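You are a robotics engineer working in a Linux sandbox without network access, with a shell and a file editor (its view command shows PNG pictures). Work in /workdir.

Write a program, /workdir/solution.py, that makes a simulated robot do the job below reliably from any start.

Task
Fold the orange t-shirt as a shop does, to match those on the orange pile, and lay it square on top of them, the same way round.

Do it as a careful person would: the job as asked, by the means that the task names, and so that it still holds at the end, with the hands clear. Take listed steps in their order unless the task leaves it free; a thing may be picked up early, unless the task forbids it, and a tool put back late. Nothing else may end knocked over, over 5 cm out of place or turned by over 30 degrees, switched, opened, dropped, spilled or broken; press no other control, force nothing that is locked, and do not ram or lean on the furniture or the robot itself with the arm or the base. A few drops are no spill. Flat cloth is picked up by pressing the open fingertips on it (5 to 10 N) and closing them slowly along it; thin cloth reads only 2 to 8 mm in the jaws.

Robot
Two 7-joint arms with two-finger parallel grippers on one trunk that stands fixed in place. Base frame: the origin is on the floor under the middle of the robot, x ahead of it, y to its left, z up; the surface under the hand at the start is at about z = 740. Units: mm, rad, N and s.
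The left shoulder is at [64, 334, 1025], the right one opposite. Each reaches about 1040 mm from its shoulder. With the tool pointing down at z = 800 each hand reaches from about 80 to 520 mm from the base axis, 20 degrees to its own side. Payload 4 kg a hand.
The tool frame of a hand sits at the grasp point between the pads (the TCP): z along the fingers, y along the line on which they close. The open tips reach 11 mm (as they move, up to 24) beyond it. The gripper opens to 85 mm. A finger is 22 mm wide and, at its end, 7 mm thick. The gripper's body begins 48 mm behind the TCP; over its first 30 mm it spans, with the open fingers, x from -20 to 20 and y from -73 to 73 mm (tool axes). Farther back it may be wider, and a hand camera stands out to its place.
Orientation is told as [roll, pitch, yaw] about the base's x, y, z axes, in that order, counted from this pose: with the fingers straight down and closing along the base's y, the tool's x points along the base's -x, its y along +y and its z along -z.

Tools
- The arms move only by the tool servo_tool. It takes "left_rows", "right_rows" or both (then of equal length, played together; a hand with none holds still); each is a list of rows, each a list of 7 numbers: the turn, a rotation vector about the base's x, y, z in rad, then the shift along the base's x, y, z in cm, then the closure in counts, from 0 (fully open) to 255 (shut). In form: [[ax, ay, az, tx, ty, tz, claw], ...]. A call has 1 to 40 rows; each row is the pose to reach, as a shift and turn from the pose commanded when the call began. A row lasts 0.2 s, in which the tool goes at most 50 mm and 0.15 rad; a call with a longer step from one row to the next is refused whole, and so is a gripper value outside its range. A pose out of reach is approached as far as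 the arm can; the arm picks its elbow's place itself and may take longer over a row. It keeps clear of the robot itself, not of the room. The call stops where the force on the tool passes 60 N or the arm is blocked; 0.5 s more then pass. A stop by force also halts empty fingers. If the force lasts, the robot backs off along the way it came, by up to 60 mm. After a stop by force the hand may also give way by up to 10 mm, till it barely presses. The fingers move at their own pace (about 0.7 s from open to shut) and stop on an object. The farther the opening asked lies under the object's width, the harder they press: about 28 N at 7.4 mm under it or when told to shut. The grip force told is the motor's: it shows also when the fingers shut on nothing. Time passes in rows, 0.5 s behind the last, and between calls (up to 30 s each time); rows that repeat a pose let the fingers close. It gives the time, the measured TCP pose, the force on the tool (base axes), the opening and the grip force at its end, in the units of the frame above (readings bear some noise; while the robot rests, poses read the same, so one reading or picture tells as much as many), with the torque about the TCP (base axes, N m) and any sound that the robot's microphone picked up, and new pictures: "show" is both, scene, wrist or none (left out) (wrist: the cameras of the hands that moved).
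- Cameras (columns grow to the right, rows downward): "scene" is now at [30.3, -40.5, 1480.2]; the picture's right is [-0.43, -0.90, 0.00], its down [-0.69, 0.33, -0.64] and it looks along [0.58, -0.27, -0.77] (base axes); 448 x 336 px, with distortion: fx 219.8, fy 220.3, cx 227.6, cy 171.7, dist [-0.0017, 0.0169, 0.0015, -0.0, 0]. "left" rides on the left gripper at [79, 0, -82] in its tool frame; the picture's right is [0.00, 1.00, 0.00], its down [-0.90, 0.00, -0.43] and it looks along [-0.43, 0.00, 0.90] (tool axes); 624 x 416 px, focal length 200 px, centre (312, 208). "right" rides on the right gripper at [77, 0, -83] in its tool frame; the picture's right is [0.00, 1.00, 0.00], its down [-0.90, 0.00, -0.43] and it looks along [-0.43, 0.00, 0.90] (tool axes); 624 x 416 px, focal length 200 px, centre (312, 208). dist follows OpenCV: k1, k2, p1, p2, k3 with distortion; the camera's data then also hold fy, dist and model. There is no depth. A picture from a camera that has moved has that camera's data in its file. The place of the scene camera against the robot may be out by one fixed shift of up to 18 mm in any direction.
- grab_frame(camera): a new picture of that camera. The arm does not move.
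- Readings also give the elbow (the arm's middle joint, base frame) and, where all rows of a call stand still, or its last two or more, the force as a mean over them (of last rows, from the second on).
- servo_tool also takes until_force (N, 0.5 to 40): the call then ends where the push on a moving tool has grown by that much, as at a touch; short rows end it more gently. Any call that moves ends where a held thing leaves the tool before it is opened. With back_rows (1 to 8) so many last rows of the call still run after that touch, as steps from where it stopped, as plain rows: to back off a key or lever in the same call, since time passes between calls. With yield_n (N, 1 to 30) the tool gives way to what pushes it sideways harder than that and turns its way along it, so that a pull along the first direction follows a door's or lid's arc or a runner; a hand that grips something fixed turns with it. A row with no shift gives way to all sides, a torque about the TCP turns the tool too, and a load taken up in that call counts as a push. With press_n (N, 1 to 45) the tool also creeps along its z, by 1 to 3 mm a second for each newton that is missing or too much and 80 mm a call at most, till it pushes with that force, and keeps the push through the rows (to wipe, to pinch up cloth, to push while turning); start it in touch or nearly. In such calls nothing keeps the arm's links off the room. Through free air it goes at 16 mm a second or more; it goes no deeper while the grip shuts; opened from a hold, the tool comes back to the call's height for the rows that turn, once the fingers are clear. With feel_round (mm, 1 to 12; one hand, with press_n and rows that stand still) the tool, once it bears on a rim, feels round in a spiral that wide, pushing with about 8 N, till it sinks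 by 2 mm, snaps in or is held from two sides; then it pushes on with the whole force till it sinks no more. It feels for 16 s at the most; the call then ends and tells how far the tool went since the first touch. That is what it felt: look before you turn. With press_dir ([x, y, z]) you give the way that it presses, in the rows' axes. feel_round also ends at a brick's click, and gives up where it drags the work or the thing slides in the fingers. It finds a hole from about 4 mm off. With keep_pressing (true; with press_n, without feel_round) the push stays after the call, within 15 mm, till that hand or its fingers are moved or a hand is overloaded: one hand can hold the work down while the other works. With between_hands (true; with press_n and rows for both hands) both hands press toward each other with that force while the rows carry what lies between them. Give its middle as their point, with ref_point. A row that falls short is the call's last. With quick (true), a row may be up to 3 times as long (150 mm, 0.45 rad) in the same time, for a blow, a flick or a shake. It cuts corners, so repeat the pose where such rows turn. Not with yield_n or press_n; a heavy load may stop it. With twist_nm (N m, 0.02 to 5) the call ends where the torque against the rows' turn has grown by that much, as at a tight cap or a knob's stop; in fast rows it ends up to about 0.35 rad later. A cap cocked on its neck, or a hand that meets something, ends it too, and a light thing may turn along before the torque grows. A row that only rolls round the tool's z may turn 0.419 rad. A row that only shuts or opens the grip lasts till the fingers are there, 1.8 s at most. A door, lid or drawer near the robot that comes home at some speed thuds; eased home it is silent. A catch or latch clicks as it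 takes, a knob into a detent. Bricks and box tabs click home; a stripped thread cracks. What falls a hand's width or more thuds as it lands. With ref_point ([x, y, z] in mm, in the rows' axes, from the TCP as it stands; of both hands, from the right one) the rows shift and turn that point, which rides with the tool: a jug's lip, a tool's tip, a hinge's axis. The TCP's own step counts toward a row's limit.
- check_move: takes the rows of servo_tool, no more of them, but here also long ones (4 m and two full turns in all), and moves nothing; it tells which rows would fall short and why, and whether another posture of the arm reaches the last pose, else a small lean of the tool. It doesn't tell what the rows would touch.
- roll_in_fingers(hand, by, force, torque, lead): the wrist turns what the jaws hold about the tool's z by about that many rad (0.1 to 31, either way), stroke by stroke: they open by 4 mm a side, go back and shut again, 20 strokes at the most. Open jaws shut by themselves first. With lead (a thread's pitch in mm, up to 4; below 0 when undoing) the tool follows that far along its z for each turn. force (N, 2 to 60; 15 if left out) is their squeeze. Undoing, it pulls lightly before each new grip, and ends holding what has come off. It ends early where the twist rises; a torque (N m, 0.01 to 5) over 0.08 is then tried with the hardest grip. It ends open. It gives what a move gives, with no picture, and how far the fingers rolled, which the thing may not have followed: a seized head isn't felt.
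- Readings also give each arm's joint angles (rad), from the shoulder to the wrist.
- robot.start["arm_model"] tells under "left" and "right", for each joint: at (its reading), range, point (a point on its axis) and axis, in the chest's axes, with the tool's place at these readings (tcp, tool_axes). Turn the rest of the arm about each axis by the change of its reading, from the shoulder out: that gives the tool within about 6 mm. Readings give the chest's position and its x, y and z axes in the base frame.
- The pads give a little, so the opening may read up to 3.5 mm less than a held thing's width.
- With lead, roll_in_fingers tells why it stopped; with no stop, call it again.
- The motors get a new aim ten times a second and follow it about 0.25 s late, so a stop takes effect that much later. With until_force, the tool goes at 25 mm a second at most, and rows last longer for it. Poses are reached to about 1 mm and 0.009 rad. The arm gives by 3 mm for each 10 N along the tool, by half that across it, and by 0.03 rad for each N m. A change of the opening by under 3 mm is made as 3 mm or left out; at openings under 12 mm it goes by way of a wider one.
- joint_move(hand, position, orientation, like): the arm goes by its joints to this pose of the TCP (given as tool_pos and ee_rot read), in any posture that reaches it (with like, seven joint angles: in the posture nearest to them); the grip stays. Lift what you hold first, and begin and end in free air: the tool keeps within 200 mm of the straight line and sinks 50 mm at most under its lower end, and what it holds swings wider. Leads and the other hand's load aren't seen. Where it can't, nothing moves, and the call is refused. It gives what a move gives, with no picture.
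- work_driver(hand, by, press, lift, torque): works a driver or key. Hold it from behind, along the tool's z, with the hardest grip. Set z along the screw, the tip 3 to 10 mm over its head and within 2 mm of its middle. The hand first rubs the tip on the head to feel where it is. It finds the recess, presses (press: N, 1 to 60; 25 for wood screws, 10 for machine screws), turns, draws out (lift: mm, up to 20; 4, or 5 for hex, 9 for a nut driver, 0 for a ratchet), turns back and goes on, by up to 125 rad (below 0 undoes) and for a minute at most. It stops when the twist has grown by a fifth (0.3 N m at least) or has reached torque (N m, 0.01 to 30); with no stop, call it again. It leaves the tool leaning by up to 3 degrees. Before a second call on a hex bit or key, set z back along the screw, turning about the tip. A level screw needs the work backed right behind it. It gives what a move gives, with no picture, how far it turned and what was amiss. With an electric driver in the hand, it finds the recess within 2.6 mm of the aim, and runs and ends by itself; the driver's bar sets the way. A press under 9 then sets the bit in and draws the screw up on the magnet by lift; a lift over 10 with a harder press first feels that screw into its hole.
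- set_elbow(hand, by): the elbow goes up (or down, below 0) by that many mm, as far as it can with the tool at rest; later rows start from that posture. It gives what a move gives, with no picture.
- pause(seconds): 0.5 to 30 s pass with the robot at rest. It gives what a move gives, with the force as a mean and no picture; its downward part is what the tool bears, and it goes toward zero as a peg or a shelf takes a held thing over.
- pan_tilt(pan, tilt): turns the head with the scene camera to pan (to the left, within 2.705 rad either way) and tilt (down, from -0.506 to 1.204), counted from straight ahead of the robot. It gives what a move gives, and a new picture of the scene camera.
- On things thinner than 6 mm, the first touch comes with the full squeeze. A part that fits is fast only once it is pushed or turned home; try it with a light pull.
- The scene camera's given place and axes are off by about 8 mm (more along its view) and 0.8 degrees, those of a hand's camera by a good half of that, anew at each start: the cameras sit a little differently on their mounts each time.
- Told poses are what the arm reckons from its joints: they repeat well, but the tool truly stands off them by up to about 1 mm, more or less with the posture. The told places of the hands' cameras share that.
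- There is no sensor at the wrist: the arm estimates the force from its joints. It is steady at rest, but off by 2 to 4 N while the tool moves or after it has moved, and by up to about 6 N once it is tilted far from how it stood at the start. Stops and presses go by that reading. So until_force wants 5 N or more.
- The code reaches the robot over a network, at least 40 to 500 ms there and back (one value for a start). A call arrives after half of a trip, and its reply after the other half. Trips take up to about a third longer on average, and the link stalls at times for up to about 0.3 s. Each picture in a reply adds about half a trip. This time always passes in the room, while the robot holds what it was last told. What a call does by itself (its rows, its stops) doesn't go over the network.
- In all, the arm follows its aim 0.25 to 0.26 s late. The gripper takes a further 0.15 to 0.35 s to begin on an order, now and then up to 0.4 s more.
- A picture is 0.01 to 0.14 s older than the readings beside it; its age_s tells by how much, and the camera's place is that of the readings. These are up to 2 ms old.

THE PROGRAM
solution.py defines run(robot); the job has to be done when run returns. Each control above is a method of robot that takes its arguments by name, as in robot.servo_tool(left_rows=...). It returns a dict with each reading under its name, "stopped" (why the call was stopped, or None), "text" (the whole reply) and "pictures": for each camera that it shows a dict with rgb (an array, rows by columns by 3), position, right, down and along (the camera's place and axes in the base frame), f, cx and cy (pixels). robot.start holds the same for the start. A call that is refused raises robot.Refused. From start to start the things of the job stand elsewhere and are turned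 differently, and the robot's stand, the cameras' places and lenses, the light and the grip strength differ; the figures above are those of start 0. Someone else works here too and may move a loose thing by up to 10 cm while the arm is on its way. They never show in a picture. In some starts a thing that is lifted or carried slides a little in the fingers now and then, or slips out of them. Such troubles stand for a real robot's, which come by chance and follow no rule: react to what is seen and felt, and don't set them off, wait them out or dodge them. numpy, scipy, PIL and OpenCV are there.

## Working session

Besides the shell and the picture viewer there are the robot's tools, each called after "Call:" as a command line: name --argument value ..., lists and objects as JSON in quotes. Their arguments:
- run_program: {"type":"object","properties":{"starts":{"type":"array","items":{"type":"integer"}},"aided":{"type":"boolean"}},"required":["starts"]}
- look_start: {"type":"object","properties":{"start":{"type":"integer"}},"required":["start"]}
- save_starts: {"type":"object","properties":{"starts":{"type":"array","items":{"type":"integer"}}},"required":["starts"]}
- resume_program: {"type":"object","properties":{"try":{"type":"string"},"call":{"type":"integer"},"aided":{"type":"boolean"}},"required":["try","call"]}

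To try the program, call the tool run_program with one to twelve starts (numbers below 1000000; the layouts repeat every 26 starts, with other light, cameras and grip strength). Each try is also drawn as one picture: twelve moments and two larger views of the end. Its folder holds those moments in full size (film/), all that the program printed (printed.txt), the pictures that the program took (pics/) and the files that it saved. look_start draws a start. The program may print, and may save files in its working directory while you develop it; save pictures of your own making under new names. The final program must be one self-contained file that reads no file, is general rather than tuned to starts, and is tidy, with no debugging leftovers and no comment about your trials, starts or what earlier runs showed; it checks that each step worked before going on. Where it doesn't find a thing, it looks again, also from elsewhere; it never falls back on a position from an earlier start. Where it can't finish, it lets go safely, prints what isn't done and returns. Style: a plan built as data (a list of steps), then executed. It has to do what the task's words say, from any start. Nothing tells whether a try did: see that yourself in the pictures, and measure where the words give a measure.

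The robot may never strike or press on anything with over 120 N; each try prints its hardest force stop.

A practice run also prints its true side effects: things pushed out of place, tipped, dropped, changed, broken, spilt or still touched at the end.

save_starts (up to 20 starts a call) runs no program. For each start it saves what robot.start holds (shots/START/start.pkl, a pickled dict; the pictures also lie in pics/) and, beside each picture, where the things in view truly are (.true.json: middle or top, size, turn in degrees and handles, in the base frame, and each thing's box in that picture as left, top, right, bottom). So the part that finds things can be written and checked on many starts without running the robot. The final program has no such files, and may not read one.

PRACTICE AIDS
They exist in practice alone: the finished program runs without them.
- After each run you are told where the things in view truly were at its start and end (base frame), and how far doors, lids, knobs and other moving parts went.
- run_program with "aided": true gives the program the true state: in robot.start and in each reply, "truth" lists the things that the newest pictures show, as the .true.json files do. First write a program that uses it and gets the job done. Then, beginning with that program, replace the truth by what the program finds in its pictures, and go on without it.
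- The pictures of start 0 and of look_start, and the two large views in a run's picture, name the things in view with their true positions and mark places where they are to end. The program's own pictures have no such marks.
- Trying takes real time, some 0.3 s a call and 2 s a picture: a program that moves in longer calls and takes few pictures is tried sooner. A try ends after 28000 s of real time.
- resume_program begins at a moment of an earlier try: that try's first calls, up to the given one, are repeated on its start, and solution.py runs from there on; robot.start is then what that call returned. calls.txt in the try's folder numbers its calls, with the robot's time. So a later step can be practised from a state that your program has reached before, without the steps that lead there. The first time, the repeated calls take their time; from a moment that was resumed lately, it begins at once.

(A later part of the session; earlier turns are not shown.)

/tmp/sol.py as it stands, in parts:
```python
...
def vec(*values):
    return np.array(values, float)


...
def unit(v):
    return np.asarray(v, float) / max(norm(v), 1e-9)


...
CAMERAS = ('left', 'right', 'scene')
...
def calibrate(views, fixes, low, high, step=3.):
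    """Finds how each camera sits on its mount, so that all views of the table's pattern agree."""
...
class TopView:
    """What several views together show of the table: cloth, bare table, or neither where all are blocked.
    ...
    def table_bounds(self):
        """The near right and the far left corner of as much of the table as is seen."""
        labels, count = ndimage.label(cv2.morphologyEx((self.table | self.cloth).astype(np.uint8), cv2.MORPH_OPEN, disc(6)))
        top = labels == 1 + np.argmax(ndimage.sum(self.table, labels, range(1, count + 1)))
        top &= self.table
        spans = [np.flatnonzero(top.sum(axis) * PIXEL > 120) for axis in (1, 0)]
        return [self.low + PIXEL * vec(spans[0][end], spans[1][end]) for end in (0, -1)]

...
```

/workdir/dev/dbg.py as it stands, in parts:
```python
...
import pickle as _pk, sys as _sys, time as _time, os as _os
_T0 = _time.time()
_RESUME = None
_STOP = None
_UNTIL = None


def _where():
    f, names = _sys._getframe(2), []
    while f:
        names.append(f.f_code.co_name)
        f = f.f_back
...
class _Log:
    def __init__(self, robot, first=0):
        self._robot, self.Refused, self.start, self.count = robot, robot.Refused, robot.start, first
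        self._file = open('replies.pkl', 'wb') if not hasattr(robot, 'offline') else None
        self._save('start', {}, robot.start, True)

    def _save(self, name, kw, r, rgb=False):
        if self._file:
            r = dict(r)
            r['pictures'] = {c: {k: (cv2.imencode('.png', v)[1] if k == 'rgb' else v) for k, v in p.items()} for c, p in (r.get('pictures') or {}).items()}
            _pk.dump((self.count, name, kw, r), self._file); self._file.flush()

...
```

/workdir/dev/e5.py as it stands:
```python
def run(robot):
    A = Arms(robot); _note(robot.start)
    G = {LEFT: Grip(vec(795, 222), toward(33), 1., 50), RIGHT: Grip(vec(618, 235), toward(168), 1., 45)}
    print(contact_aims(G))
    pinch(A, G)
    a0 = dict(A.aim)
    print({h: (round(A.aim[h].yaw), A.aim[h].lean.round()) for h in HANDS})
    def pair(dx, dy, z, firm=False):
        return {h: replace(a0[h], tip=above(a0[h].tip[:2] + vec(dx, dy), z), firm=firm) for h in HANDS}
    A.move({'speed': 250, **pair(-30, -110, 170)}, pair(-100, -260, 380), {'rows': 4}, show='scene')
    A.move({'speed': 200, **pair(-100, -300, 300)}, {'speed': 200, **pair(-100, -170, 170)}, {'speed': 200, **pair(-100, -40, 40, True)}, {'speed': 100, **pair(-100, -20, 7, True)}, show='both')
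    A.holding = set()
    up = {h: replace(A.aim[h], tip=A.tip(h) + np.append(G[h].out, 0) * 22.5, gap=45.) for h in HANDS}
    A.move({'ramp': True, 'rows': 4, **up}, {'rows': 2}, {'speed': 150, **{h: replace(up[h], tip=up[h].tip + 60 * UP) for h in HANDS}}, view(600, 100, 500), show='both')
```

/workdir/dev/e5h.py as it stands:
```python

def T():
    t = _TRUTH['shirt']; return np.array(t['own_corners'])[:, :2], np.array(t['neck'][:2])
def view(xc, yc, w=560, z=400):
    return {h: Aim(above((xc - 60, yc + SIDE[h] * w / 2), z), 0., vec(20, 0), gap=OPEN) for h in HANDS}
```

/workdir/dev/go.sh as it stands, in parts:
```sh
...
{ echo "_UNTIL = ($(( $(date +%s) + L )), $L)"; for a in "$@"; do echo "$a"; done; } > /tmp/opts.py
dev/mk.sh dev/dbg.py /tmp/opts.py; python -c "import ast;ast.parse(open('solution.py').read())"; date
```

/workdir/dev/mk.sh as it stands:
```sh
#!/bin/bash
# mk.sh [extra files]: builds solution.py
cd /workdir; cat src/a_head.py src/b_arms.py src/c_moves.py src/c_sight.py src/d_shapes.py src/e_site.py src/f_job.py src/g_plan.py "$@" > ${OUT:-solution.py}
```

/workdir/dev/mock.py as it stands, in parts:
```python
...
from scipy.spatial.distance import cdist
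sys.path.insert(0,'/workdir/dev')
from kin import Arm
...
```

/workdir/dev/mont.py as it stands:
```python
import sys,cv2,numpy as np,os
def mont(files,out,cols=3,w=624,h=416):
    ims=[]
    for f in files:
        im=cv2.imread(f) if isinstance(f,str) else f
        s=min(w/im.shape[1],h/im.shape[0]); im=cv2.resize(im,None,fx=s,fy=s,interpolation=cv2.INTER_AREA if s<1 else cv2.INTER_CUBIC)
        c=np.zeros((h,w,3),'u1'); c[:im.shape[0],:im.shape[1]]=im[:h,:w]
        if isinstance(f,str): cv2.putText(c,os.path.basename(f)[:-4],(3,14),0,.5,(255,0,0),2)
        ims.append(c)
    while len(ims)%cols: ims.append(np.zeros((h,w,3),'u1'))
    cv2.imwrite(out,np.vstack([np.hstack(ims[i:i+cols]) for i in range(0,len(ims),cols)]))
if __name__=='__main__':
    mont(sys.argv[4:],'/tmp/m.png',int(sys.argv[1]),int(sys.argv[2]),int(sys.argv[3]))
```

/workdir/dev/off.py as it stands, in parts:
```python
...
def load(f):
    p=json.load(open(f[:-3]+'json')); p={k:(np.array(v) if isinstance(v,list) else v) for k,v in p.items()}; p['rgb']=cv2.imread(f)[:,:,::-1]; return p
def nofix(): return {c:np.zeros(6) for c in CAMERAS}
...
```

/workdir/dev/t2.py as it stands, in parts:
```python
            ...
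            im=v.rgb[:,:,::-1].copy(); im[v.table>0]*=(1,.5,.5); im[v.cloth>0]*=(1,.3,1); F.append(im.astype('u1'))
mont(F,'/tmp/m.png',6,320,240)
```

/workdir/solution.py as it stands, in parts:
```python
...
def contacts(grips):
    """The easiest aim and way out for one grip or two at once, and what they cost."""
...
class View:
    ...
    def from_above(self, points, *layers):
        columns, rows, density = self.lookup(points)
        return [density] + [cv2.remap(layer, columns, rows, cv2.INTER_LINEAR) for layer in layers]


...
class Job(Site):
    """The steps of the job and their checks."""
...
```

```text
not done: lay the shirt out face down; fold in the far side; fold in the near side; fold the collar half over; set the pile in line with the shirt; draw the shirt onto the pile; put the pile back

start 20: the program ran to its end; ended at 123 s after 36 calls; force stops 0; side effects: none; picture: runs/024_start20/film.png
truly, at the start (base frame, mm): orange t-shirt middle [421.0, -482.0, 781.0], its own corners (two of the hem, then the upper outer ends) [[293.0, -419.0, 742.0], [424.0, -464.0, 741.0], [325.0, -546.0, 743.0], [364.0, -394.0, 741.0]], the middle of its top edge [559.0, -511.0, 749.0], 13% lying open
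truly, at the end (base frame, mm): orange t-shirt middle [482.0, -24.0, 757.0], its own corners (two of the hem, then the upper outer ends) [[493.0, 192.0, 742.0], [412.0, 45.0, 742.0], [575.0, -220.0, 743.0], [611.0, 222.0, 755.0]], the middle of its top edge [398.0, -62.0, 765.0], 27% lying open
447, 1130] F1 g85.0  
 23 [ 777| 85.5] let_go/look                 l[497, 253, 1151] F2 g85.0 r[496, -306, 1150] F1 g85.3  pic
      T [[492, 134, 742], [451, -259, 751], [592, -478, 743], [551, 161, 749]] neck [583, -169, 785] open 0.29 top 800.0
== step 2 lay the shirt out face down after call 23
      . fit (Fr(420,-911,-0.6) 0.714) 
      . find_pile True Fr(420,-911,-0.6)
      . choose_hold (None Piece(0.30 [543, -169]) 0) 
 24 [ 780| 88.0] hang/pinch                  r[569, -488, 841] F2 g36.4  
 25 [ 827| 91.0] hang/pinch                  r[570, -470, 786] F0 g2.2  
 26 [ 919| 95.7] lay_flat/hang               l[416, 723, 1151] F4 g85.0 r[459, 263, 1596] F4 g2.2  
 27 [ 995| 99.8] lay_flat/hang               l[386, 504, 1150] F1 g85.0 r[480, -356, 965] F2 g2.2  pic
      T [[494, 190, 742], [412, 45, 742], [502, -357, 930], [606, 225, 755]] neck [399, -62, 768] open 0.25 top 947.0
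 28 [1022|102.2] hang/pinch                  l[535, 256, 842] F1 g38.2  
 29 [1066|105.5] hang/pinch                  l[535, 237, 787] F1 g0.0 STOP stopped in row 12 (left hand): the held thing left the tool; the commanded pose is now the 
setback: the left hand has no cloth in it
 30 [1119|108.0] _run_code/let_go            l[560, 394, 1131] F2 g85.0 r[559, -227, 825] F1 g2.2  
 31 [1146|110.6] _run_code/let_go            l[560, 394, 1131] F2 g85.0 r[560, -226, 824] F1 g40.0  
 32 [1150|113.0] let_go/look                 l[499, 254, 1151] F2 g85.0 r[496, -306, 1151] F1 g85.0  pic
      T [[492, 192, 742], [412, 45, 742], [575, -220, 743], [609, 223, 755]] neck [398, -62, 765] open 0.27 top 797.0
== step 2 lay the shirt out face down after call 32
      . fit (Fr(420,-912,-0.5) 0.704) 
      . find_pile True Fr(420,-912,-0.5)
      . choose_hold (None Piece(0.28 [478, -17]) 0) 
 33 [1152|115.0] hang/pinch                  l[531, 263, 842] F1 g36.4  
 34 [1186|118.2] hang/pinch                  l[529, 245, 787] F2 g0.0  
setback: the left hand has no cloth in it
 35 [1208|120.1] _run_code/let_go            l[529, 245, 787] F1 g40.0 r[496, -306, 1151] F1 g85.0  
 36 [1227|122.7] let_go/look                 l[497, 254, 1151] F2 g85.3 r[496, -306, 1151] F2 g85.0  pic
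      T [[493, 192, 742], [412, 45, 742], [575, -220, 743], [611, 222, 755]] neck [398, -62, 765] open 0.27 top 797.0
not done: lay the shirt out face down; fold in the far side; fold in the near side; fold the collar half over; set the pile in line with the shirt; draw the shirt onto the pile; put the pile back

start 21: the program ran to its end; ended at 172 s after 49 calls; force stops 0; side effects: none; picture: runs/024_start21/film.png
truly, at the start (base frame, mm): orange t-shirt middle [513.0, 13.0, 781.0], its own corners (two of the hem, then the upper outer ends) [[371.0, 23.0, 742.0], [509.0, 31.0, 741.0], [449.0, -82.0, 743.0], [427.0, 73.0, 741.0]], the middle of its top edge [652.0, 38.0, 749.0], 13% lying open; folded orange t-shirt middle [516.0, -412.0, 769.0], turned -89.0 degrees; folded orange t-shirt middle [522.0, -408.0, 749.0], turned -91.0 degrees
truly, at the end (base frame, mm): orange t-shirt middle [678.0, 156.0, 748.0], its own corners (two of the hem, then the upper outer ends) [[497.0, 494.0, 747.0], [913.0, 446.0, 745.0], [817.0, -41.0, 754.0], [529.0, 97.0, 741.0]], the middle of its top edge [594.0, -102.0, 742.0], 78% lying open
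7,-411,-0.1)
      . fit (Fr(455,243,-5.2) 0.338) 
      . ink 0.121 
      . fullness 0.381 
      . fullness 0.735 
      . choose_hold (Hold(side -13 whole=True ['[472, 24]', '[898, -173]']) Piece(0.74 [713, 197]) 0.121) 
 38 [1257|131.2] lay_flat/pinch              l[454, 14, 842] F1 g42.0 r[895, -200, 844] F3 g42.3  
 39 [1300|134.9] lay_flat/pinch              l[471, 27, 787] F3 g3.9 r[888, -179, 790] F4 g2.1  
 40 [1338|138.8] lay_away/stretch            l[503, 382, 1398] F2 g3.9 r[503, -94, 1396] F3 g2.1  
 41 [1372|143.0] lay_away/stretch            l[505, 455, 1397] F8 g3.9 r[502, -165, 1395] F7 g2.1 STOP stopped in row 5 (right hand): the force on the tool changed by as much as was asked; the  
      . stretch 607 
 42 [1453|148.5] lay_flat/lay_away           l[865, 451, 871] F5 g3.9 r[869, -159, 873] F6 g2.1  pic
      T [[497, 497, 743], [882, 447, 854], [866, -149, 853], [529, 97, 741]] neck [590, -102, 742] open 0.75 top 871.0
      . fit (Fr(743,487,-96.2) 0.468) 
      . fullness 0.667 
      . laid_flat False 
 43 [1471|149.6] _run_code/lay_flat          l[866, 452, 792] F5 g3.9 r[869, -160, 794] F6 g2.1  
 44 [1510|154.4] lay_flat/look               l[496, 398, 1152] F1 g84.9 r[499, -170, 1151] F2 g85.2  pic
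      T [[496, 497, 743], [913, 446, 745], [817, -41, 754], [529, 97, 741]] neck [594, -102, 742] open 0.78 top 793.0
 45 [1519|161.3] settle/swing_to            joint_mov l[497, 394, 1151] F1 g85.2  
      . fit (Fr(517,-411,-0.3) 0.802) 
      . find_pile True Fr(517,-411,-0.3)
      . fit (Fr(692,493,-94.5) 0.374) 
      . ink 0.0878 
      . fullness 0.739 
      . fullness 0.188 
      . choose_hold (Hold(side -7 whole=False ['[511, 483]', '[525, -74]']) Piece(0.82 [690, 189]) 0.0878) 
 46 [1523|164.2] lay_flat/pinch              l[498, 500, 840] F1 g42.0 r[515, -95, 842] F2 g42.3  
 47 [1562|168.0] lay_flat/pinch              l[511, 483, 786] F1 g2.1 r[525, -78, 788] F4 g0.9  
setback: the right hand has no cloth in it
 48 [1575|169.9] _run_code/let_go            l[511, 483, 786] F1 g40.5 r[526, -78, 787] F1 g39.9  
 49 [1582|172.3] let_go/look                 l[496, 394, 1150] F1 g85.2 r[498, -170, 1152] F3 g85.2  pic
      T [[497, 494, 747], [913, 446, 745], [817, -41, 754], [529, 97, 741]] neck [594, -102, 742] open 0.78 top 793.0
not done: lay the shirt out face down; fold in the far side; fold in the near side; fold the collar half over; set the pile in line with the shirt; draw the shirt onto the pile; put the pile back

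start 8: the program ran to its end; ended at 207 s after 61 calls; force stops 0; side effects: none; picture: runs/024_start8/film.png
truly, at the start (base frame, mm): orange t-shirt middle [489.0, 350.0, 781.0], its own corners (two of the hem, then the upper outer ends) [[349.0, 377.0, 742.0], [487.0, 368.0, 741.0], [413.0, 264.0, 743.0], [411.0, 420.0, 741.0]], the middle of its top edge [629.0, 357.0, 749.0], 13% lying open; folded orange t-shirt middle [416.0, -112.0, 769.0], turned -89.0 degrees; folded orange t-shirt middle [422.0, -108.0, 749.0], turned -91.0 degrees
truly, at the end (base frame, mm): orange t-shirt middle [530.0, 219.0, 751.0], its own corners (two of the hem, then the upper outer ends) [[576.0, 572.0, 744.0], [471.0, 549.0, 757.0], [534.0, 46.0, 796.0], [558.0, 70.0, 757.0]], the middle of its top edge [528.0, 22.0, 741.0], 43% lying open; folded orange t-shirt middle [414.0, -116.0, 769.0], turned -88.0 degrees; folded orange t-shirt middle [417.0, -121.0, 749.0], turned -90.0 degrees
[524, 239]) 0) 
 46 [1317|165.7] hang/pinch                  l[652, 573, 843] F4 g36.5  
 47 [1339|168.9] hang/pinch                  l[640, 558, 786] F3 g0.0  
setback: the left hand has no cloth in it
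 48 [1342|170.9] _run_code/let_go            l[640, 559, 786] F3 g40.1 r[499, -72, 1152] F2 g85.2  
 49 [1345|173.6] let_go/look                 l[495, 494, 1150] F3 g85.2 r[499, -72, 1152] F2 g85.2  pic
      T [[575, 572, 744], [470, 548, 757], [526, 3, 756], [550, 51, 745]] neck [532, -103, 742] open 0.51 top 779.0
== step 2 lay the shirt out face down after call 49
      . fit (Fr(424,-316,-0.1) 0.776) 
      . find_pile True Fr(424,-316,-0.1)
      . fit (Fr(402,560,-88.3) 0.175) 
      . choose_hold (None Piece(0.53 [524, 239]) 0) 
 50 [1348|176.5] hang/pinch                  l[651, 570, 841] F2 g36.5  
 51 [1374|179.9] hang/pinch                  l[639, 556, 786] F4 g0.0  
setback: the left hand has no cloth in it
 52 [1376|181.9] _run_code/let_go            l[639, 556, 786] F4 g40.1 r[499, -72, 1152] F1 g85.2  
 53 [1379|184.6] let_go/look                 l[495, 495, 1150] F4 g85.2 r[499, -72, 1152] F1 g85.2  pic
      T [[576, 572, 744], [471, 549, 757], [526, 3, 756], [550, 51, 745]] neck [532, -103, 742] open 0.51 top 779.0
 54 [1383|187.7] look_at_pile/look           l[375, 107, 1150] F4 g85.2 r[378, -379, 1152] F2 g85.2  pic
      T [[576, 572, 744], [471, 549, 757], [526, 3, 756], [550, 51, 745]] neck [532, -103, 742] open 0.51 top 779.0
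      . fit (Fr(424,-317,0.6) 0.752) 
      . find_pile True Fr(424,-317,0.6)
 55 [1385|190.1] put_pile_back/push_pile     l[415, 178, 1150] F5 g85.2  
 56 [1387|193.6] push_pile/slide_pile        r[424, -499, 846] F1 g85.2  
 57 [1389|195.6] slide_pile/settle          set_elbow r[424, -499, 846] F1 g85.2  
 58 [1390|196.6] push_pile/slide_pile        r[423, -499, 820] F2 g85.2  
 59 [1395|199.8] push_pile/slide_pile        r[423, -498, 760] F1 g85.2  
 60 [1433|202.8] push_pile/slide_pile        r[418, -272, 765] F7 g86.4  
 61 [1452|206.8] look_at_pile/look           l[375, 311, 1150] F3 g85.2 r[380, -177, 1153] F1 g85.2  pic
      T [[576, 572, 744], [471, 549, 757], [534, 46, 796], [558, 70, 757]] neck [528, 22, 741] open 0.43 top 802.0
      . fit (Fr(418,-114,0.8) 0.423) 
      . find_pile True Fr(418,-114,0.8)
not done: lay the shirt out face down; fold in the far side; fold in the near side; fold the collar half over; set the pile in line with the shirt; draw the shirt onto the pile; put the pile back

start 12: the program ran to its end; ended at 144 s after 41 calls; force stops 1, the hardest at 60 N; side effects: none; picture: runs/024_start12/film.png
truly, at the start (base frame, mm): orange t-shirt middle [648.0, -216.0, 781.0], its own corners (two of the hem, then the upper outer ends) [[515.0, -166.0, 742.0], [649.0, -197.0, 741.0], [559.0, -289.0, 743.0], [583.0, -134.0, 741.0]], the middle of its top edge [788.0, -231.0, 749.0], 13% lying open; folded orange t-shirt middle [566.0, -712.0, 769.0], turned -89.0 degrees; folded orange t-shirt middle [572.0, -708.0, 749.0], turned -91.0 degrees
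truly, at the end (base frame, mm): orange t-shirt middle [669.0, 143.0, 748.0], its own corners (two of the hem, then the upper outer ends) [[914.0, 453.0, 752.0], [479.0, 465.0, 742.0], [497.0, 19.0, 741.0], [836.0, 87.0, 763.0]], the middle of its top edge [592.0, -98.0, 742.0], 70% lying open
h in it
 31 [1155|111.2] _run_code/let_go            l[485, -137, 788] F3 g40.0 r[921, -243, 787] F3 g40.0  
 32 [1163|115.0] let_go/look                 l[497, 382, 1150] F2 g85.2 r[497, -184, 1150] F3 g85.2  pic
      T [[474, -155, 750], [460, 314, 747], [869, 429, 750], [899, -239, 745]] neck [817, 104, 749] open 0.69 top 780.0
== step 2 lay the shirt out face down after call 32
      . fit (Fr(569,-707,-0.7) 0.763) 
      . find_pile True Fr(569,-707,-0.7)
      . fit (Fr(459,91,1.6) 0.36) 
      . ink 0 
      . fullness 0.261 
      . fullness 0.725 
      . choose_hold (Hold(side -8 whole=False ['[492, -135]', '[924, -241]']) Piece(0.72 [714, 83]) 0) 
 33 [1168|119.1] lay_flat/pinch              l[477, -147, 842] F2 g42.4 r[924, -270, 841] F3 g42.4  
 34 [1197|122.2] lay_flat/pinch              l[491, -132, 787] F3 g2.8 r[912, -252, 786] F3 g1.6  
 35 [1256|125.4] lay_away/stretch            l[505, 356, 1399] F4 g2.8 r[503, -98, 1395] F3 g1.6  
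 36 [1316|130.4] lay_away/stretch            l[506, 445, 1398] F7 g2.4 r[502, -186, 1393] F10 g1.6 STOP stopped in row 6 (right hand): the force on the tool changed by as much as was asked; the  
      . stretch 617 
 37 [1365|135.2] lay_flat/lay_away           l[867, 438, 871] F4 g2.4 r[868, -178, 873] F7 g1.6  pic
      T [[880, 438, 862], [482, 464, 742], [494, 19, 741], [887, -155, 832]] neck [569, -92, 752] open 0.73 top 862.0
 38 [1376|136.4] _run_code/lay_flat          l[868, 438, 792] F4 g2.4 r[869, -179, 794] F8 g1.6  
 39 [1393|137.9] lay_flat/look               l[868, 437, 793] F3 g34.4 r[869, -175, 796] F3 g34.4 STOP stopped in row 1 (right hand): the force on the tool passed its limit at 60 N (the reading pic
      T [[914, 453, 751], [479, 465, 742], [497, 19, 741], [836, 87, 763]] neck [592, -98, 742] open 0.7 top 787.0
setback: stopped in row 1 (right hand): the force on the tool passed its limit at 60 N (the readings are from after the stop); the commanded pose is now the measured one
 40 [1400|140.6] _run_code/let_go            l[868, 437, 792] F3 g40.4 r[870, -176, 795] F3 g40.0  
 41 [1405|143.5] let_go/look                 l[496, 380, 1150] F2 g84.8 r[495, -182, 1150] F3 g85.2  pic
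      T [[914, 453, 752], [479, 465, 742], [497, 19, 741], [836, 87, 763]] neck [592, -98, 742] open 0.7 top 787.0
not done: lay the shirt out face down; fold in the far side; fold in the near side; fold the collar half over; set the pile in line with the shirt; draw the shirt onto the pile; put the pile back

start 19: the program ran to its end; ended at 140 s after 37 calls; force stops 0; side effects: none; picture: runs/024_start19/film.png
truly, at the start (base frame, mm): orange t-shirt middle [553.0, 111.0, 781.0], its own corners (two of the hem, then the upper outer ends) [[424.0, 173.0, 742.0], [556.0, 129.0, 741.0], [457.0, 47.0, 743.0], [495.0, 199.0, 741.0]], the middle of its top edge [691.0, 83.0, 749.0], 13% lying open; folded orange t-shirt middle [466.0, -362.0, 769.0], turned -89.0 degrees; folded orange t-shirt middle [472.0, -358.0, 749.0], turned -91.0 degrees
truly, at the end (base frame, mm): orange t-shirt middle [485.0, -75.0, 775.0], its own corners (two of the hem, then the upper outer ends) [[381.0, -161.0, 742.0], [419.0, -18.0, 778.0], [441.0, 32.0, 741.0], [597.0, -11.0, 747.0]], the middle of its top edge [534.0, 0.0, 744.0], 18% lying open
4  pic
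      T [[866, 527, 831], [486, 481, 742], [544, -7, 741], [825, -55, 799]] neck [705, -151, 742] open 0.77 top 864.0
      . fit (Fr(709,491,-89.8) 0.622) 
      . fullness 0.754 
      . ink 0.173 
      . laid_flat True 
== step 3 fold in the far side after call 27
 28 [ 991|111.2] _run_code/fold_far_side     l[765, 534, 777] F4 g3.5 r[769, -115, 782] F4 g2.4  
 29 [1030|116.2] fold_far_side/look          l[496, 447, 1149] F2 g85.0 r[498, -118, 1151] F1 g84.7  pic
      T [[762, 534, 742], [477, 483, 742], [549, -2, 741], [798, -10, 752]] neck [717, -129, 742] open 0.65 top 781.0
      . fit (Fr(704,496,-87.8) 0.49) 
      . border [123, 101] 
      . fullness 0.783 
setback: the far side is not folded in straight
 30 [1032|118.6] _run_code/let_go            l[496, 447, 1149] F2 g85.0 r[498, -118, 1151] F1 g84.7  
 31 [1034|120.0] let_go/look                 l[496, 447, 1149] F2 g85.0 r[498, -118, 1151] F1 g84.7  pic
      T [[762, 534, 742], [477, 483, 742], [549, -2, 741], [798, -10, 752]] neck [717, -129, 742] open 0.65 top 781.0
setback: the shirt is no longer in the hands
== step 1 make room on the table after call 31
 32 [1037|122.2] make_room/look              l[496, 448, 1149] F1 g85.0 r[497, -117, 1151] F0 g84.7  pic
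      T [[762, 534, 742], [477, 483, 742], [549, -2, 741], [798, -10, 752]] neck [717, -129, 742] open 0.65 top 781.0
== step 2 lay the shirt out face down after call 32
      . fit (Fr(464,-362,-0.5) 0.802) 
      . find_pile True Fr(464,-362,-0.5)
      . fit (Fr(704,499,-88.1) 0.297) 
      . choose_hold (None Piece(0.70 [648, 189]) 0) 
 33 [1041|125.7] hang/pinch                  l[814, 532, 846] F4 g36.4  
 34 [1070|129.1] hang/pinch                  l[806, 514, 788] F3 g1.8  
 35 [1185|133.5] lay_flat/hang               l[459, -81, 1602] F4 g0.0 r[417, -548, 1152] F2 g84.7 STOP stopped in row 16 (left hand): the held thing left the tool; the commanded pose is now the 
setback: the left hand has no cloth in it
 36 [1207|135.7] _run_code/let_go            l[460, -82, 1602] F4 g39.9 r[417, -548, 1152] F2 g84.7  
 37 [1211|139.1] let_go/look                 l[494, 446, 1150] F3 g84.7 r[496, -114, 1151] F1 g84.7  pic
      T [[381, -161, 742], [419, -18, 778], [441, 32, 741], [597, -11, 747]] neck [534, 0, 744] open 0.18 top 856.0
not done: lay the shirt out face down; fold in the far side; fold in the near side; fold the collar half over; set the pile in line with the shirt; draw the shirt onto the pile; put the pile back
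```

```bash
cd /workdir; python - <<'E'
p='dev/dbg.py'; s=open(p).read()
s=s.replace("_T0 = _time.time()\n","""_T0 = _time.time()
_print, _LOG = print, []


def print(*a, **k):
    if _LOG: _print(*a, file=_LOG[0], flush=True)
    if not _LOG or str(a[0]).startswith(('setback', 'done', 'not done')): _print(str(a[0])[:70], *a[1:])


""")
s=s.replace("        self._save('start', {}, robot.start, True)\n","        if self._file: _LOG.append(open('log.txt', 'w'))\n        self._save('start', {}, robot.start, True)\n")
open(p,'w').write(s)
E
cat > dev/rep.py <<'E'
"""Offline replay of a recorded run."""
import sys,pickle,glob,cv2,numpy as np,importlib.util,os,io,contextlib
sys.path.insert(0,'/workdir/dev')
from mont import mont
def records(run):
    out=[]
    with open(glob.glob(f'/workdir/runs/{run}/replies.pkl')[0],'rb') as f:
        while True:
            try: out.append(pickle.load(f))
            except EOFError: return out
def full(r):
    r=dict(r); r['pictures']={c:{k:(cv2.imdecode(v,1) if k=='rgb' else v) for k,v in p.items()} for c,p in r.get('pictures',{}).items()}; return r
def module(path):
    sp=importlib.util.spec_from_file_location('sol',path); m=importlib.util.module_from_spec(sp); sys.modules['sol']=m; sp.loader.exec_module(m); return m
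class Refused(Exception): pass
class End(BaseException): pass
class Replay:
    Refused=Refused; offline=True
    def __init__(s,run): s.R=records(run); s.i=0; s.start=full(s.R[0][3])
    def __getattr__(s,name):
        def call(**kw):
            s.i+=1
            if s.i>=len(s.R) or s.R[s.i][1]!=name: raise End
            r=s.R[s.i][3]
            if 'refused' in r: raise Refused(r['refused'])
            return full(r)
        return call
def shirt(r):
    for t in r.get('truth') or []:
        if 'neck' in t: return t
def draw(t,items=(),px_=2.5):
    num=0;den=1e-6
    for v in t.views:
        w,rgb,c,tb=v.from_above(t.grid,v.rgb,v.cloth,v.table); w=(w*(c+tb+.01*(rgb.sum(-1)>0)))**2; num=num+rgb*w[...,None]; den=den+w
    im=(num/(den[...,None]+1e-12))[:,:,::-1].astype('u1').copy()
    def px(p): return np.round((np.atleast_2d(p)[:,:2]-t.low)/px_)[:,::-1].astype(np.int32)
    for kind,p,col in items:
        if kind=='poly': cv2.polylines(im,[px(p)],True,col,1)
        if kind=='dots':
            for q in px(p): im[np.clip(q[1],0,im.shape[0]-1),np.clip(q[0],0,im.shape[1]-1)]=col
        if kind=='ring':
            for q in px(p): cv2.circle(im,tuple(map(int,q)),3,col,1)
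    return im[::-1,::-1].copy()
def label(im,text): cv2.putText(im,text,(3,16),0,.5,(255,255,255),2); return im
E
cat > /tmp/p1.py <<'E'
import sys; sys.path.insert(0,'/workdir/dev')
from rep import *
data=[]
for d in sorted(glob.glob('/workdir/runs/024_*')):
    run=os.path.basename(d); m=module(d+'/solution.py'); rb=Replay(run); P=m.pinch; J=[]
    init=m.Job.__init__
    def i2(s,r): init(s,r); J.append(s)
    m.Job.__init__=i2
    def pinch(arms,grips,**k):
        job=J[0]; i0=rb.i; ch=m.contacts(grips)[0]
        T=[shirt(r[3]) for r in rb.R[:i0+1] if shirt(r[3])][-1]
        rec=dict(run=run,i0=i0,views=[(v.name,[r[0] for r in rb.R[:i0+1] if v.name in r[3].get('pictures',{})][-1]) for v in job.views],fixes={k:v.copy() for k,v in job.fixes.items()},low=job.low,high=job.high,pile=(job.pile.origin,job.pile.angle),T=T,where=sys._getframe(1).f_code.co_name,
             grips={h:(g.point,ch[h][1],g.gap,ch[h][0].lean) for h,g in grips.items()})
        try: P(arms,grips,**k)
        finally:
            rec['gap']={h:rb.R[min(rb.i,len(rb.R)-1)][3].get(h+'_finger_gap') for h in grips}; data.append(rec)
    m.pinch=pinch
    with contextlib.redirect_stdout(io.StringIO()):
        try: m.run(rb)
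        except End: print('end')
    print(run,rb.i,len(rb.R))
pickle.dump(data,open('/tmp/pinches.pkl','wb'))
E
OMP_NUM_THREADS=1 python /tmp/p1.py | tr '\n' ';'; grep -n "def pinch" -A22 dev/prims.py | head -40; grep -n "Grip(\|grip(" dev/e5.py dev/e4.py dev/e5h.py | head -20
```

```text
25:def pinch(b, tg, gap=45., depth=2., lift=25, show=None, z0=TZ, look=None, over=70):
26-    """tg: hand -> (place where the fingers meet, direction from there to the finger that sweeps, share that it sweeps, R)"""
27-    first = [{}, {'speed': 200}, {'speed': 40}]; rest = [{'ramp': True, 'rows': 4, 'claw': {h: 255 for h in tg}}, {'rows': 3}, {'speed': 150}]
28-    first[0]['claw'] = {h: claw_for(gap) for h in tg}; out = {}
29-    for h, (xy, d, share, R) in tg.items():
30-        c = xy + d * gap * (share - .5)
31-        R = upright(h, c, angle_of(d)) if R is None else R
32-        R = relax(h, at(c, z0 + 40), R, [perp(d)])
33-        z = z0 - depth + sag(R)
34-        for g, dz in zip(first, (over, 12, 0)): g[h] = tip_pose(at(c, z + dz), R, gap)
35-        rest[0][h] = tip_pose(at(xy, z), R); rest[2][h] = tip_pose(at(xy, z + lift), R); out[h] = R
36-    if look: b.go('down', *first, show=look); b.go('shut', *rest, show=show)
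37-    else: b.go('pinch', *first, *rest, show=show)
38-    return out
39-
40-def pair(x, z, yc, w, least=0, dx=0):
41-    pl = vec(x + dx, yc + w / 2, z); pr = vec(x - dx, yc - w / 2, z)
42-    return {L_: (pl, easy(L_, pl, least)), R_: (pr, easy(R_, pr, least))}
43-
44-def view_leg(x, yc, w=460, z=1170):
45-    out = {}
46-    for h, sg in ((L_, 1), (R_, -1)):
47-        p = vec(x, yc + sg * w / 2, z)
dev/e5.py:3:    G = {LEFT: Grip(vec(795, 222), toward(33), 1., 50), RIGHT: Grip(vec(618, 235), toward(168), 1., 45)}Traceback (most recent call last):
  File "/tmp/p1.py", line 5, in <module>
    run=os.path.basename(d); m=module(d+'/solution.py'); rb=Replay(run); P=m.pinch; J=[]
                                                            ~~~~~~^^^^^
  File "/workdir/dev/rep.py", line 19, in __init__
    def __init__(s,run): s.R=records(run); s.i=0; s.start=full(s.R[0][3])
                             ~~~~~~~^^^^^
  File "/workdir/dev/rep.py", line 7, in records
    with open(glob.glob(f'/workdir/runs/{run}/replies.pkl')[0],'rb') as f:
              ~~~~~~~~~~~~~~~~~~~~~~~~~~~~~~~~~~~~~~~~~~~~~^^^
IndexError: list index out of range
```

```bash
cd /workdir; ls -la runs/024_start0 | head -20; du -sh runs/024_*  | tr '\n' ' '; ls runs/024_start0/pics | wc -l; grep -n "pinch(\|Grip(" dev/e[2-5]*.py | cut -c1-220 | head -24
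```

```text
total 1460
drwxr-xr-x  4 agent agent    4096 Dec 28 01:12 .
drwxr-xr-x 37 agent agent    4096 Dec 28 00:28 ..
-rw-r--r--  1 agent agent    2044 Jan  1  1970 calls.txt
drwxr-xr-x  2 agent agent    4096 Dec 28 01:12 film
-rw-r--r--  1 agent agent 1378162 Jan  1  1970 film.png
drwxr-xr-x  2 agent agent    4096 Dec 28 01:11 pics
-rw-r--r--  1 agent agent   16171 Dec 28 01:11 printed.txt
-rw-r--r--  1 agent agent   76479 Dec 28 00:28 solution.py
22M	runs/024_start0 14M	runs/024_start12 15M	runs/024_start13 23M	runs/024_start17 13M	runs/024_start19 13M	runs/024_start20 16M	runs/024_start21 15M	runs/024_start3 26M	runs/024_start4 20M	runs/024_start6 19M	runs/024_start7 19M	runs/024_start8 120
dev/e2.py:2:def pinch(b, h, xy, close_deg, gap=45., depth=2.5, z0=TZ, lift=60, show=None):
dev/e2.py:20:    pinch(b, L, tip - d * (25 if variant == 'neck' else 15), angle_of(d) + 90, gap=80 if variant == 'neck' else 60, show='wrist')
dev/e2.py:28:    pinch(b, R_, tip - d * 20, angle_of(d) + 90, gap=60, show='wrist')
dev/e3.py:9:    pinch(b, tg, show='wrist')
dev/e4.py:6:    pinch(b, {L_: (a, d, .5, None), R_: (c, -Y, .7, None)}, show='wrist', lift=60)
dev/e4.py:23:        Rs = pinch(b, tg, look='wrist', show='wrist')
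dev/e4.py:32:    Rs = pinch(b, {h: (p, -u, 1., None)}, look='wrist', show='wrist')
dev/e5.py:3:    G = {LEFT: Grip(vec(795, 222), toward(33), 1., 50), RIGHT: Grip(vec(618, 235), toward(168), 1., 45)}
dev/e5.py:5:    pinch(A, G)
```

```bash
cd /workdir; find / -name "replies.pkl" -o -name "state_*.pkl" 2>/dev/null | head; ls runs/024_start0/pics | sed 's/[0-9]*_//' | sort | uniq -c; ls runs/024_start0/pics | head -12; cat runs/024_start0/pics/005_scene.json | head -c 900; ls runs/00[24]*; head -30 runs/024_start19/printed.txt | cut -c1-170
```

```text
/tmp/state_12.pkl
/tmp/state_58.pkl
/tmp/state_44.pkl
/tmp/state_4.pkl
/tmp/state_38.pkl
/tmp/state_49.pkl
/tmp/state_0.pkl
/tmp/state_63.pkl
/tmp/replies.pkl
/tmp/state_36.pkl
     17 left.json
     17 left.png
     17 right.json
     17 right.png
     26 scene.json
     26 scene.png
000_left.json
000_left.png
000_right.json
000_right.png
000_scene.json
000_scene.png
001_scene.json
001_scene.png
006_left.json
006_left.png
006_right.json
006_right.png
runs/002_start1:
pics

runs/004_start7:
calls.txt
film
film.png
pics
printed.txt
solution.py
== step 0 find the table, the pile and the shirt after call 0
      . fit (Fr(472,-359,-1.6) 0.52) 
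  1 [   3|  1.7] _run_code/survey           pan_tilt  pic
      T [[424, 173, 742], [556, 129, 741], [457, 47, 743], [495, 199, 741]] neck [691, 83, 749] open 0.13 top 881.0
  2 [  10|  9.6] survey/swing_to            joint_mov l[416, 448, 1150] F2 g85.0  
  3 [  16| 18.0] survey/swing_to            joint_mov r[416, -330, 1150] F2 g85.0  
  4 [  19| 19.4] survey/look                 l[416, 448, 1150] F1 g85.0 r[416, -330, 1150] F2 g85.0  pic
      T [[424, 173, 742], [556, 129, 741], [457, 47, 743], [495, 199, 741]] neck [691, 83, 749] open 0.13 top 881.0
      . fit (Fr(466,-362,0.1) 0.83) 
      . find_pile True Fr(466,-362,0.1)
      . neckline 0.0307 
      . neckline 0.144 
== step 1 make room on the table after call 4
  5 [  23| 23.5] make_room/look              l[496, 444, 1150] F1 g85.0 r[496, -116, 1151] F1 g85.0  pic
      T [[424, 173, 742], [556, 129, 741], [457, 47, 743], [495, 199, 741]] neck [691, 83, 749] open 0.13 top 881.0
== step 2 lay the shirt out face down after call 5
      . fit (Fr(464,-362,-0.3) 0.799) 
      . find_pile True Fr(464,-362,-0.3)
      . choose_hold (None Piece(0.14 [552, 115]) 0) 
  6 [  26| 26.2] lay_flat/hang               r[415, -260, 1150] F1 g85.0  
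  7 [  28| 30.2] hang/pinch                  l[418, 167, 842] F1 g36.4  
  8 [  52| 34.4] hang/pinch                  l[434, 161, 787] F1 g1.8  
  9 [ 126| 40.0] lay_flat/hang               l[459, -83, 1603] F3 g1.8 r[416, -545, 1150] F1 g85.0  
 10 [ 195| 44.8] lay_flat/hang               l[480, 535, 964] F2 g1.8 r[386, -324, 1151] F2 g85.0  pic
      T [[477, 534, 936], [438, 302, 741], [572, -99, 750], [432, 127, 741]] neck [510, -27, 742] open 0.29 top 947.0
 11 [ 235| 48.0] hang/pinch                  r[547, -122, 841] F2 g38.1  
 12 [ 290| 51.5] hang/pinch                  r[544, -103, 787] F2 g2.4  
 13 [ 352| 54.7] lay_away/stretch            l[505, 551, 1399] F1 g1.8 r[505, -114, 1399] F2 g2.4  
 14 [ 417| 59.3] lay_away/stretch            l[503, 637, 1396] F4 g1.8 r[505, -201, 1398] F6 g2.4  
      . stretch 826 cat: runs/024_start0/pics/005_scene.json: No such file or directory
```

```bash
cd /workdir; rm /tmp/state_*.pkl /tmp/replies.pkl; cat runs/024_start19/pics/001_scene.json | tr -d ' \n' | head -c 700; echo; ls runs/024_start19/pics | grep scene.png | tr '\n' ' '; echo; grep " pic$" runs/024_start19/printed.txt | cut -c1-4 | tr '\n' ' '; cat > solution.py <<'E'
import pickle, os, numpy as np, cv2
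def run(robot):
    open('a.txt','w').write('x'); open('b.json','w').write('{}'); np.save('c.npy',np.zeros(3)); np.savez('c2.npz',a=np.zeros(3))
    with open('d.pkl','wb') as f: pickle.dump(1,f)
    cv2.imwrite('e.png',np.zeros((5,5),'u1')); print(os.getcwd(), os.listdir('.'))
E
```

```text
{"position":[39.6,16.8,1482.3],"right":[0.1732,-0.9849,0.0],"down":[-0.7397,-0.1301,-0.6602],"along":[0.6502,0.1143,-0.7511],"f":197.6,"cx":227.6,"cy":171.7,"fy":198.1,"dist":[-0.0017,0.0169,0.0015,-0.0,0],"model":"radial","age_s":0.092}
000_scene.png 001_scene.png 006_scene.png 007_scene.png 014_scene.png 021_scene.png 023_scene.png 028_scene.png 036_scene.png 038_scene.png 040_scene.png 041_scene.png 047_scene.png 
  1    4    5   10   15   17   21   27   29   31   32   37  
```

Call:
run_program --starts '[21]' --aided true

```text
start 21: the program ran to its end; ended at 0 s after 0 calls; force stops 0; side effects: none; picture: runs/025_start21/film.png
truly, at the start (base frame, mm): orange t-shirt middle [513.0, 13.0, 781.0], its own corners (two of the hem, then the upper outer ends) [[371.0, 23.0, 742.0], [509.0, 31.0, 741.0], [449.0, -82.0, 743.0], [427.0, 73.0, 741.0]], the middle of its top edge [652.0, 38.0, 749.0], 13% lying open; folded orange t-shirt middle [516.0, -412.0, 769.0], turned -89.0 degrees; folded orange t-shirt middle [522.0, -408.0, 749.0], turned -91.0 degrees
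truly, at the end (base frame, mm): orange t-shirt middle [513.0, 13.0, 781.0], its own corners (two of the hem, then the upper outer ends) [[371.0, 23.0, 742.0], [509.0, 31.0, 741.0], [449.0, -82.0, 743.0], [427.0, 73.0, 741.0]], the middle of its top edge [652.0, 38.0, 749.0], 13% lying open; folded orange t-shirt middle [516.0, -412.0, 769.0], turned -89.0 degrees; folded orange t-shirt middle [522.0, -408.0, 749.0], turned -91.0 degrees
/workdir/runs/025_start21 ['c2.npz', '.link', 'd.pkl', 'solution.py', 'b.json', 'e.png', 'c.npy', 'printed.txt', 'pics', 'a.txt']
```

```bash
cd /workdir; ls -R runs/025_start21 | head -40; dev/mk.sh
```

```text
runs/025_start21:
a.txt
b.json
c.npy
c2.npz
d.pkl
e.png
film
film.png
pics
printed.txt
solution.py

runs/025_start21/film:
00_0s.png
01_0s.png
02_0s.png
03_0s.png
04_0s.png
05_0s.png
06_0s.png
07_0s.png
08_0s.png
09_0s.png
10_0s.png
11_0s.png

runs/025_start21/pics:
000_left.json
000_left.png
000_right.json
000_right.png
000_scene.json
000_scene.png
```

```bash
cd /workdir; sed -i "s/if not hasattr(robot, 'offline') else None/if not hasattr(type(robot), 'offline') else None/" dev/dbg.py; cat > dev/old.py <<'E'
"""Reads batch 024 from its printed log."""
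import sys,re; sys.path.insert(0,'/workdir/dev')
from off import *
import rep
class Run:
    def __init__(s,run):
        s.run=run; s.L=open(f'/workdir/runs/{run}/printed.txt').read().split('\n')
        ids=sorted({int(f.split('/')[-1][:3]) for f in glob.glob(f'/workdir/runs/{run}/pics/*.png')})[1:]
        s.calls=[]; s.pic={}; s.T={}
        for l in s.L:
            k=re.match(r' *(\d+) \[',l)
            if k:
                n=int(k[1]); s.calls.append((n,l))
                if l.rstrip().endswith('pic'): s.pic[n]=ids.pop(0)
            if l.startswith('      T'): s.T[n]=np.array(eval(re.search(r'T (.*) neck',l)[1])+[eval(re.search(r'neck (.*) open',l)[1])])
        s.fx=nofix(); n=[n for n,l in s.calls if 'survey/look' in l][-1]
        V=s.views(n)+views(run,0,s.fx,('left','right')); lo,hi=TopView(V,vec(100,-1400),vec(1300,1500),(0.,)).table_bounds(); s.low,s.high=lo+15,hi-15
        for _ in range(2): calibrate(V,s.fx,s.low,s.high)
    def views(s,n,cams=CAMERAS): return views(s.run,s.pic[n],s.fx,cams)
def hands(l): return {h:(np.array(eval(p)),float(g)) for h,p,g in re.findall(r'([lr])(\[[-\d, ]+\]) F\d+ g([\d.]+)',l)}
E
cat > /tmp/p1.py <<'E'
import sys; sys.path.insert(0,'/workdir/dev')
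from old import *
import os
R={os.path.basename(d):Run(os.path.basename(d)) for d in sorted(glob.glob('/workdir/runs/024_*'))}
pickle.dump(R,open('/tmp/R.pkl','wb'))
good=[];bad=[]
for name,r in R.items():
    for k,(n,l) in enumerate(r.calls):
        if '/pinch' in l and all(g<12 for p,g in hands(l).values()):
            prev=[x for m,x in r.calls[:k] if '/pinch' in x][-1]; last=max(m for m in r.pic if m<n)
            for h,(p,g) in hands(l).items():
                q,g0=hands(prev)[h]; d=(q-p)[:2]; out=unit(d)
                t=TopView(r.views(last),p[:2]-100,p[:2]+100)
                im=rep.draw(t,[('ring',p[:2],(255,0,0)),('ring',p[:2]+out*g0,(255,255,0)),('ring',r.T[last],(0,0,0))])
                im=cv2.resize(im,None,fx=1.6,fy=1.6,interpolation=cv2.INTER_LINEAR); cv2.putText(im,f'{name[9:]}.{n}{h} {g}',(2,11),0,.42,(255,255,255),1)
                (good if g>1.3 else bad).append(im)
print(len(good),len(bad)); mont(bad+good[:72-len(bad)],'/tmp/m.png',9,128,128)
E
OMP_NUM_THREADS=1 python /tmp/p1.py
```

```text
121 28
```

View /tmp/m.png

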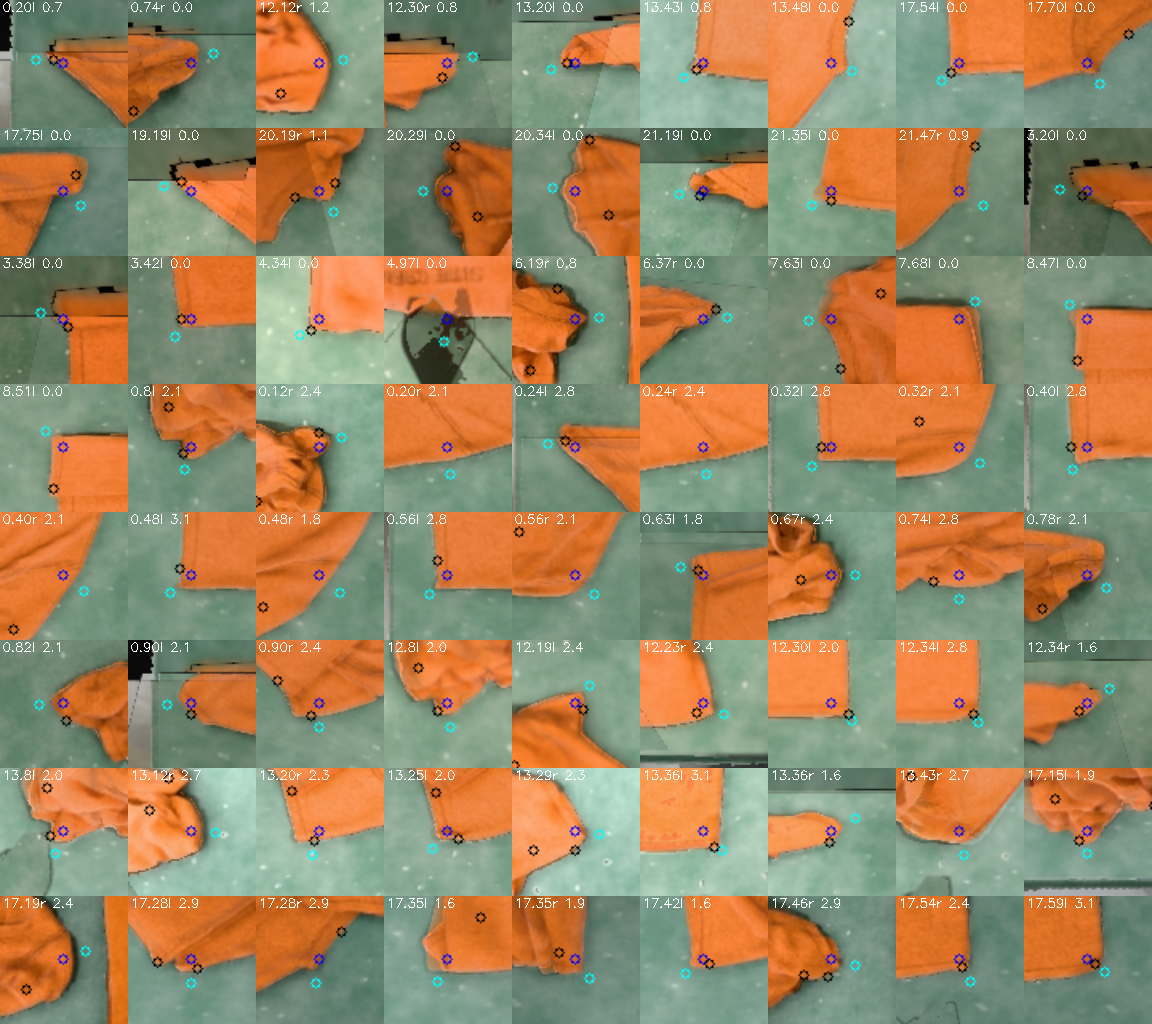

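```bash
cd /workdir; cat > /tmp/p2.py <<'E'
import sys; sys.path.insert(0,'/workdir/dev')
from old import *
R=pickle.load(open('/tmp/R.pkl','rb')); F=[]
for name in sys.argv[1:]:
    r=R['024_start'+name]; row=[]; lastT=None
    for k,(n,l) in enumerate(r.calls):
        if n in r.pic and n>8 and ('/look' in l) and 'pile' not in l:
            if lastT is not None and np.abs(r.T[n]-lastT).max()<25: continue
            lastT=r.T[n]; yc=np.clip(r.T[n][:,1].mean(),100,300)
            t=TopView(r.views(n),vec(250,yc-520),vec(1020,yc+520))
            nxt=[hands(x) for m,x in r.calls[k+1:k+6] if '/pinch' in x and all(g<12 for p,g in hands(x).values())][:1]
            im=rep.draw(t,[('ring',r.T[n][:2],(0,0,0)),('ring',r.T[n][4],(255,255,255))]+[('ring',p[:2],(255,0,0)) for h in nxt for p,g in h.values()])
            row.append(rep.label(im,f'{name}.{n}'))
    F+= (row+[np.zeros((9,9,3),'u1')]*6)[:6]
mont(F,'/tmp/m.png',6,290,215)
E
OMP_NUM_THREADS=1 python /tmp/p2.py 0 3 4 6 7 8; cp /tmp/m.png /tmp/m1.png;OMP_NUM_THREADS=1 python /tmp/p2.py 12 13 17 19 20 21
```

```text
(no output)
```

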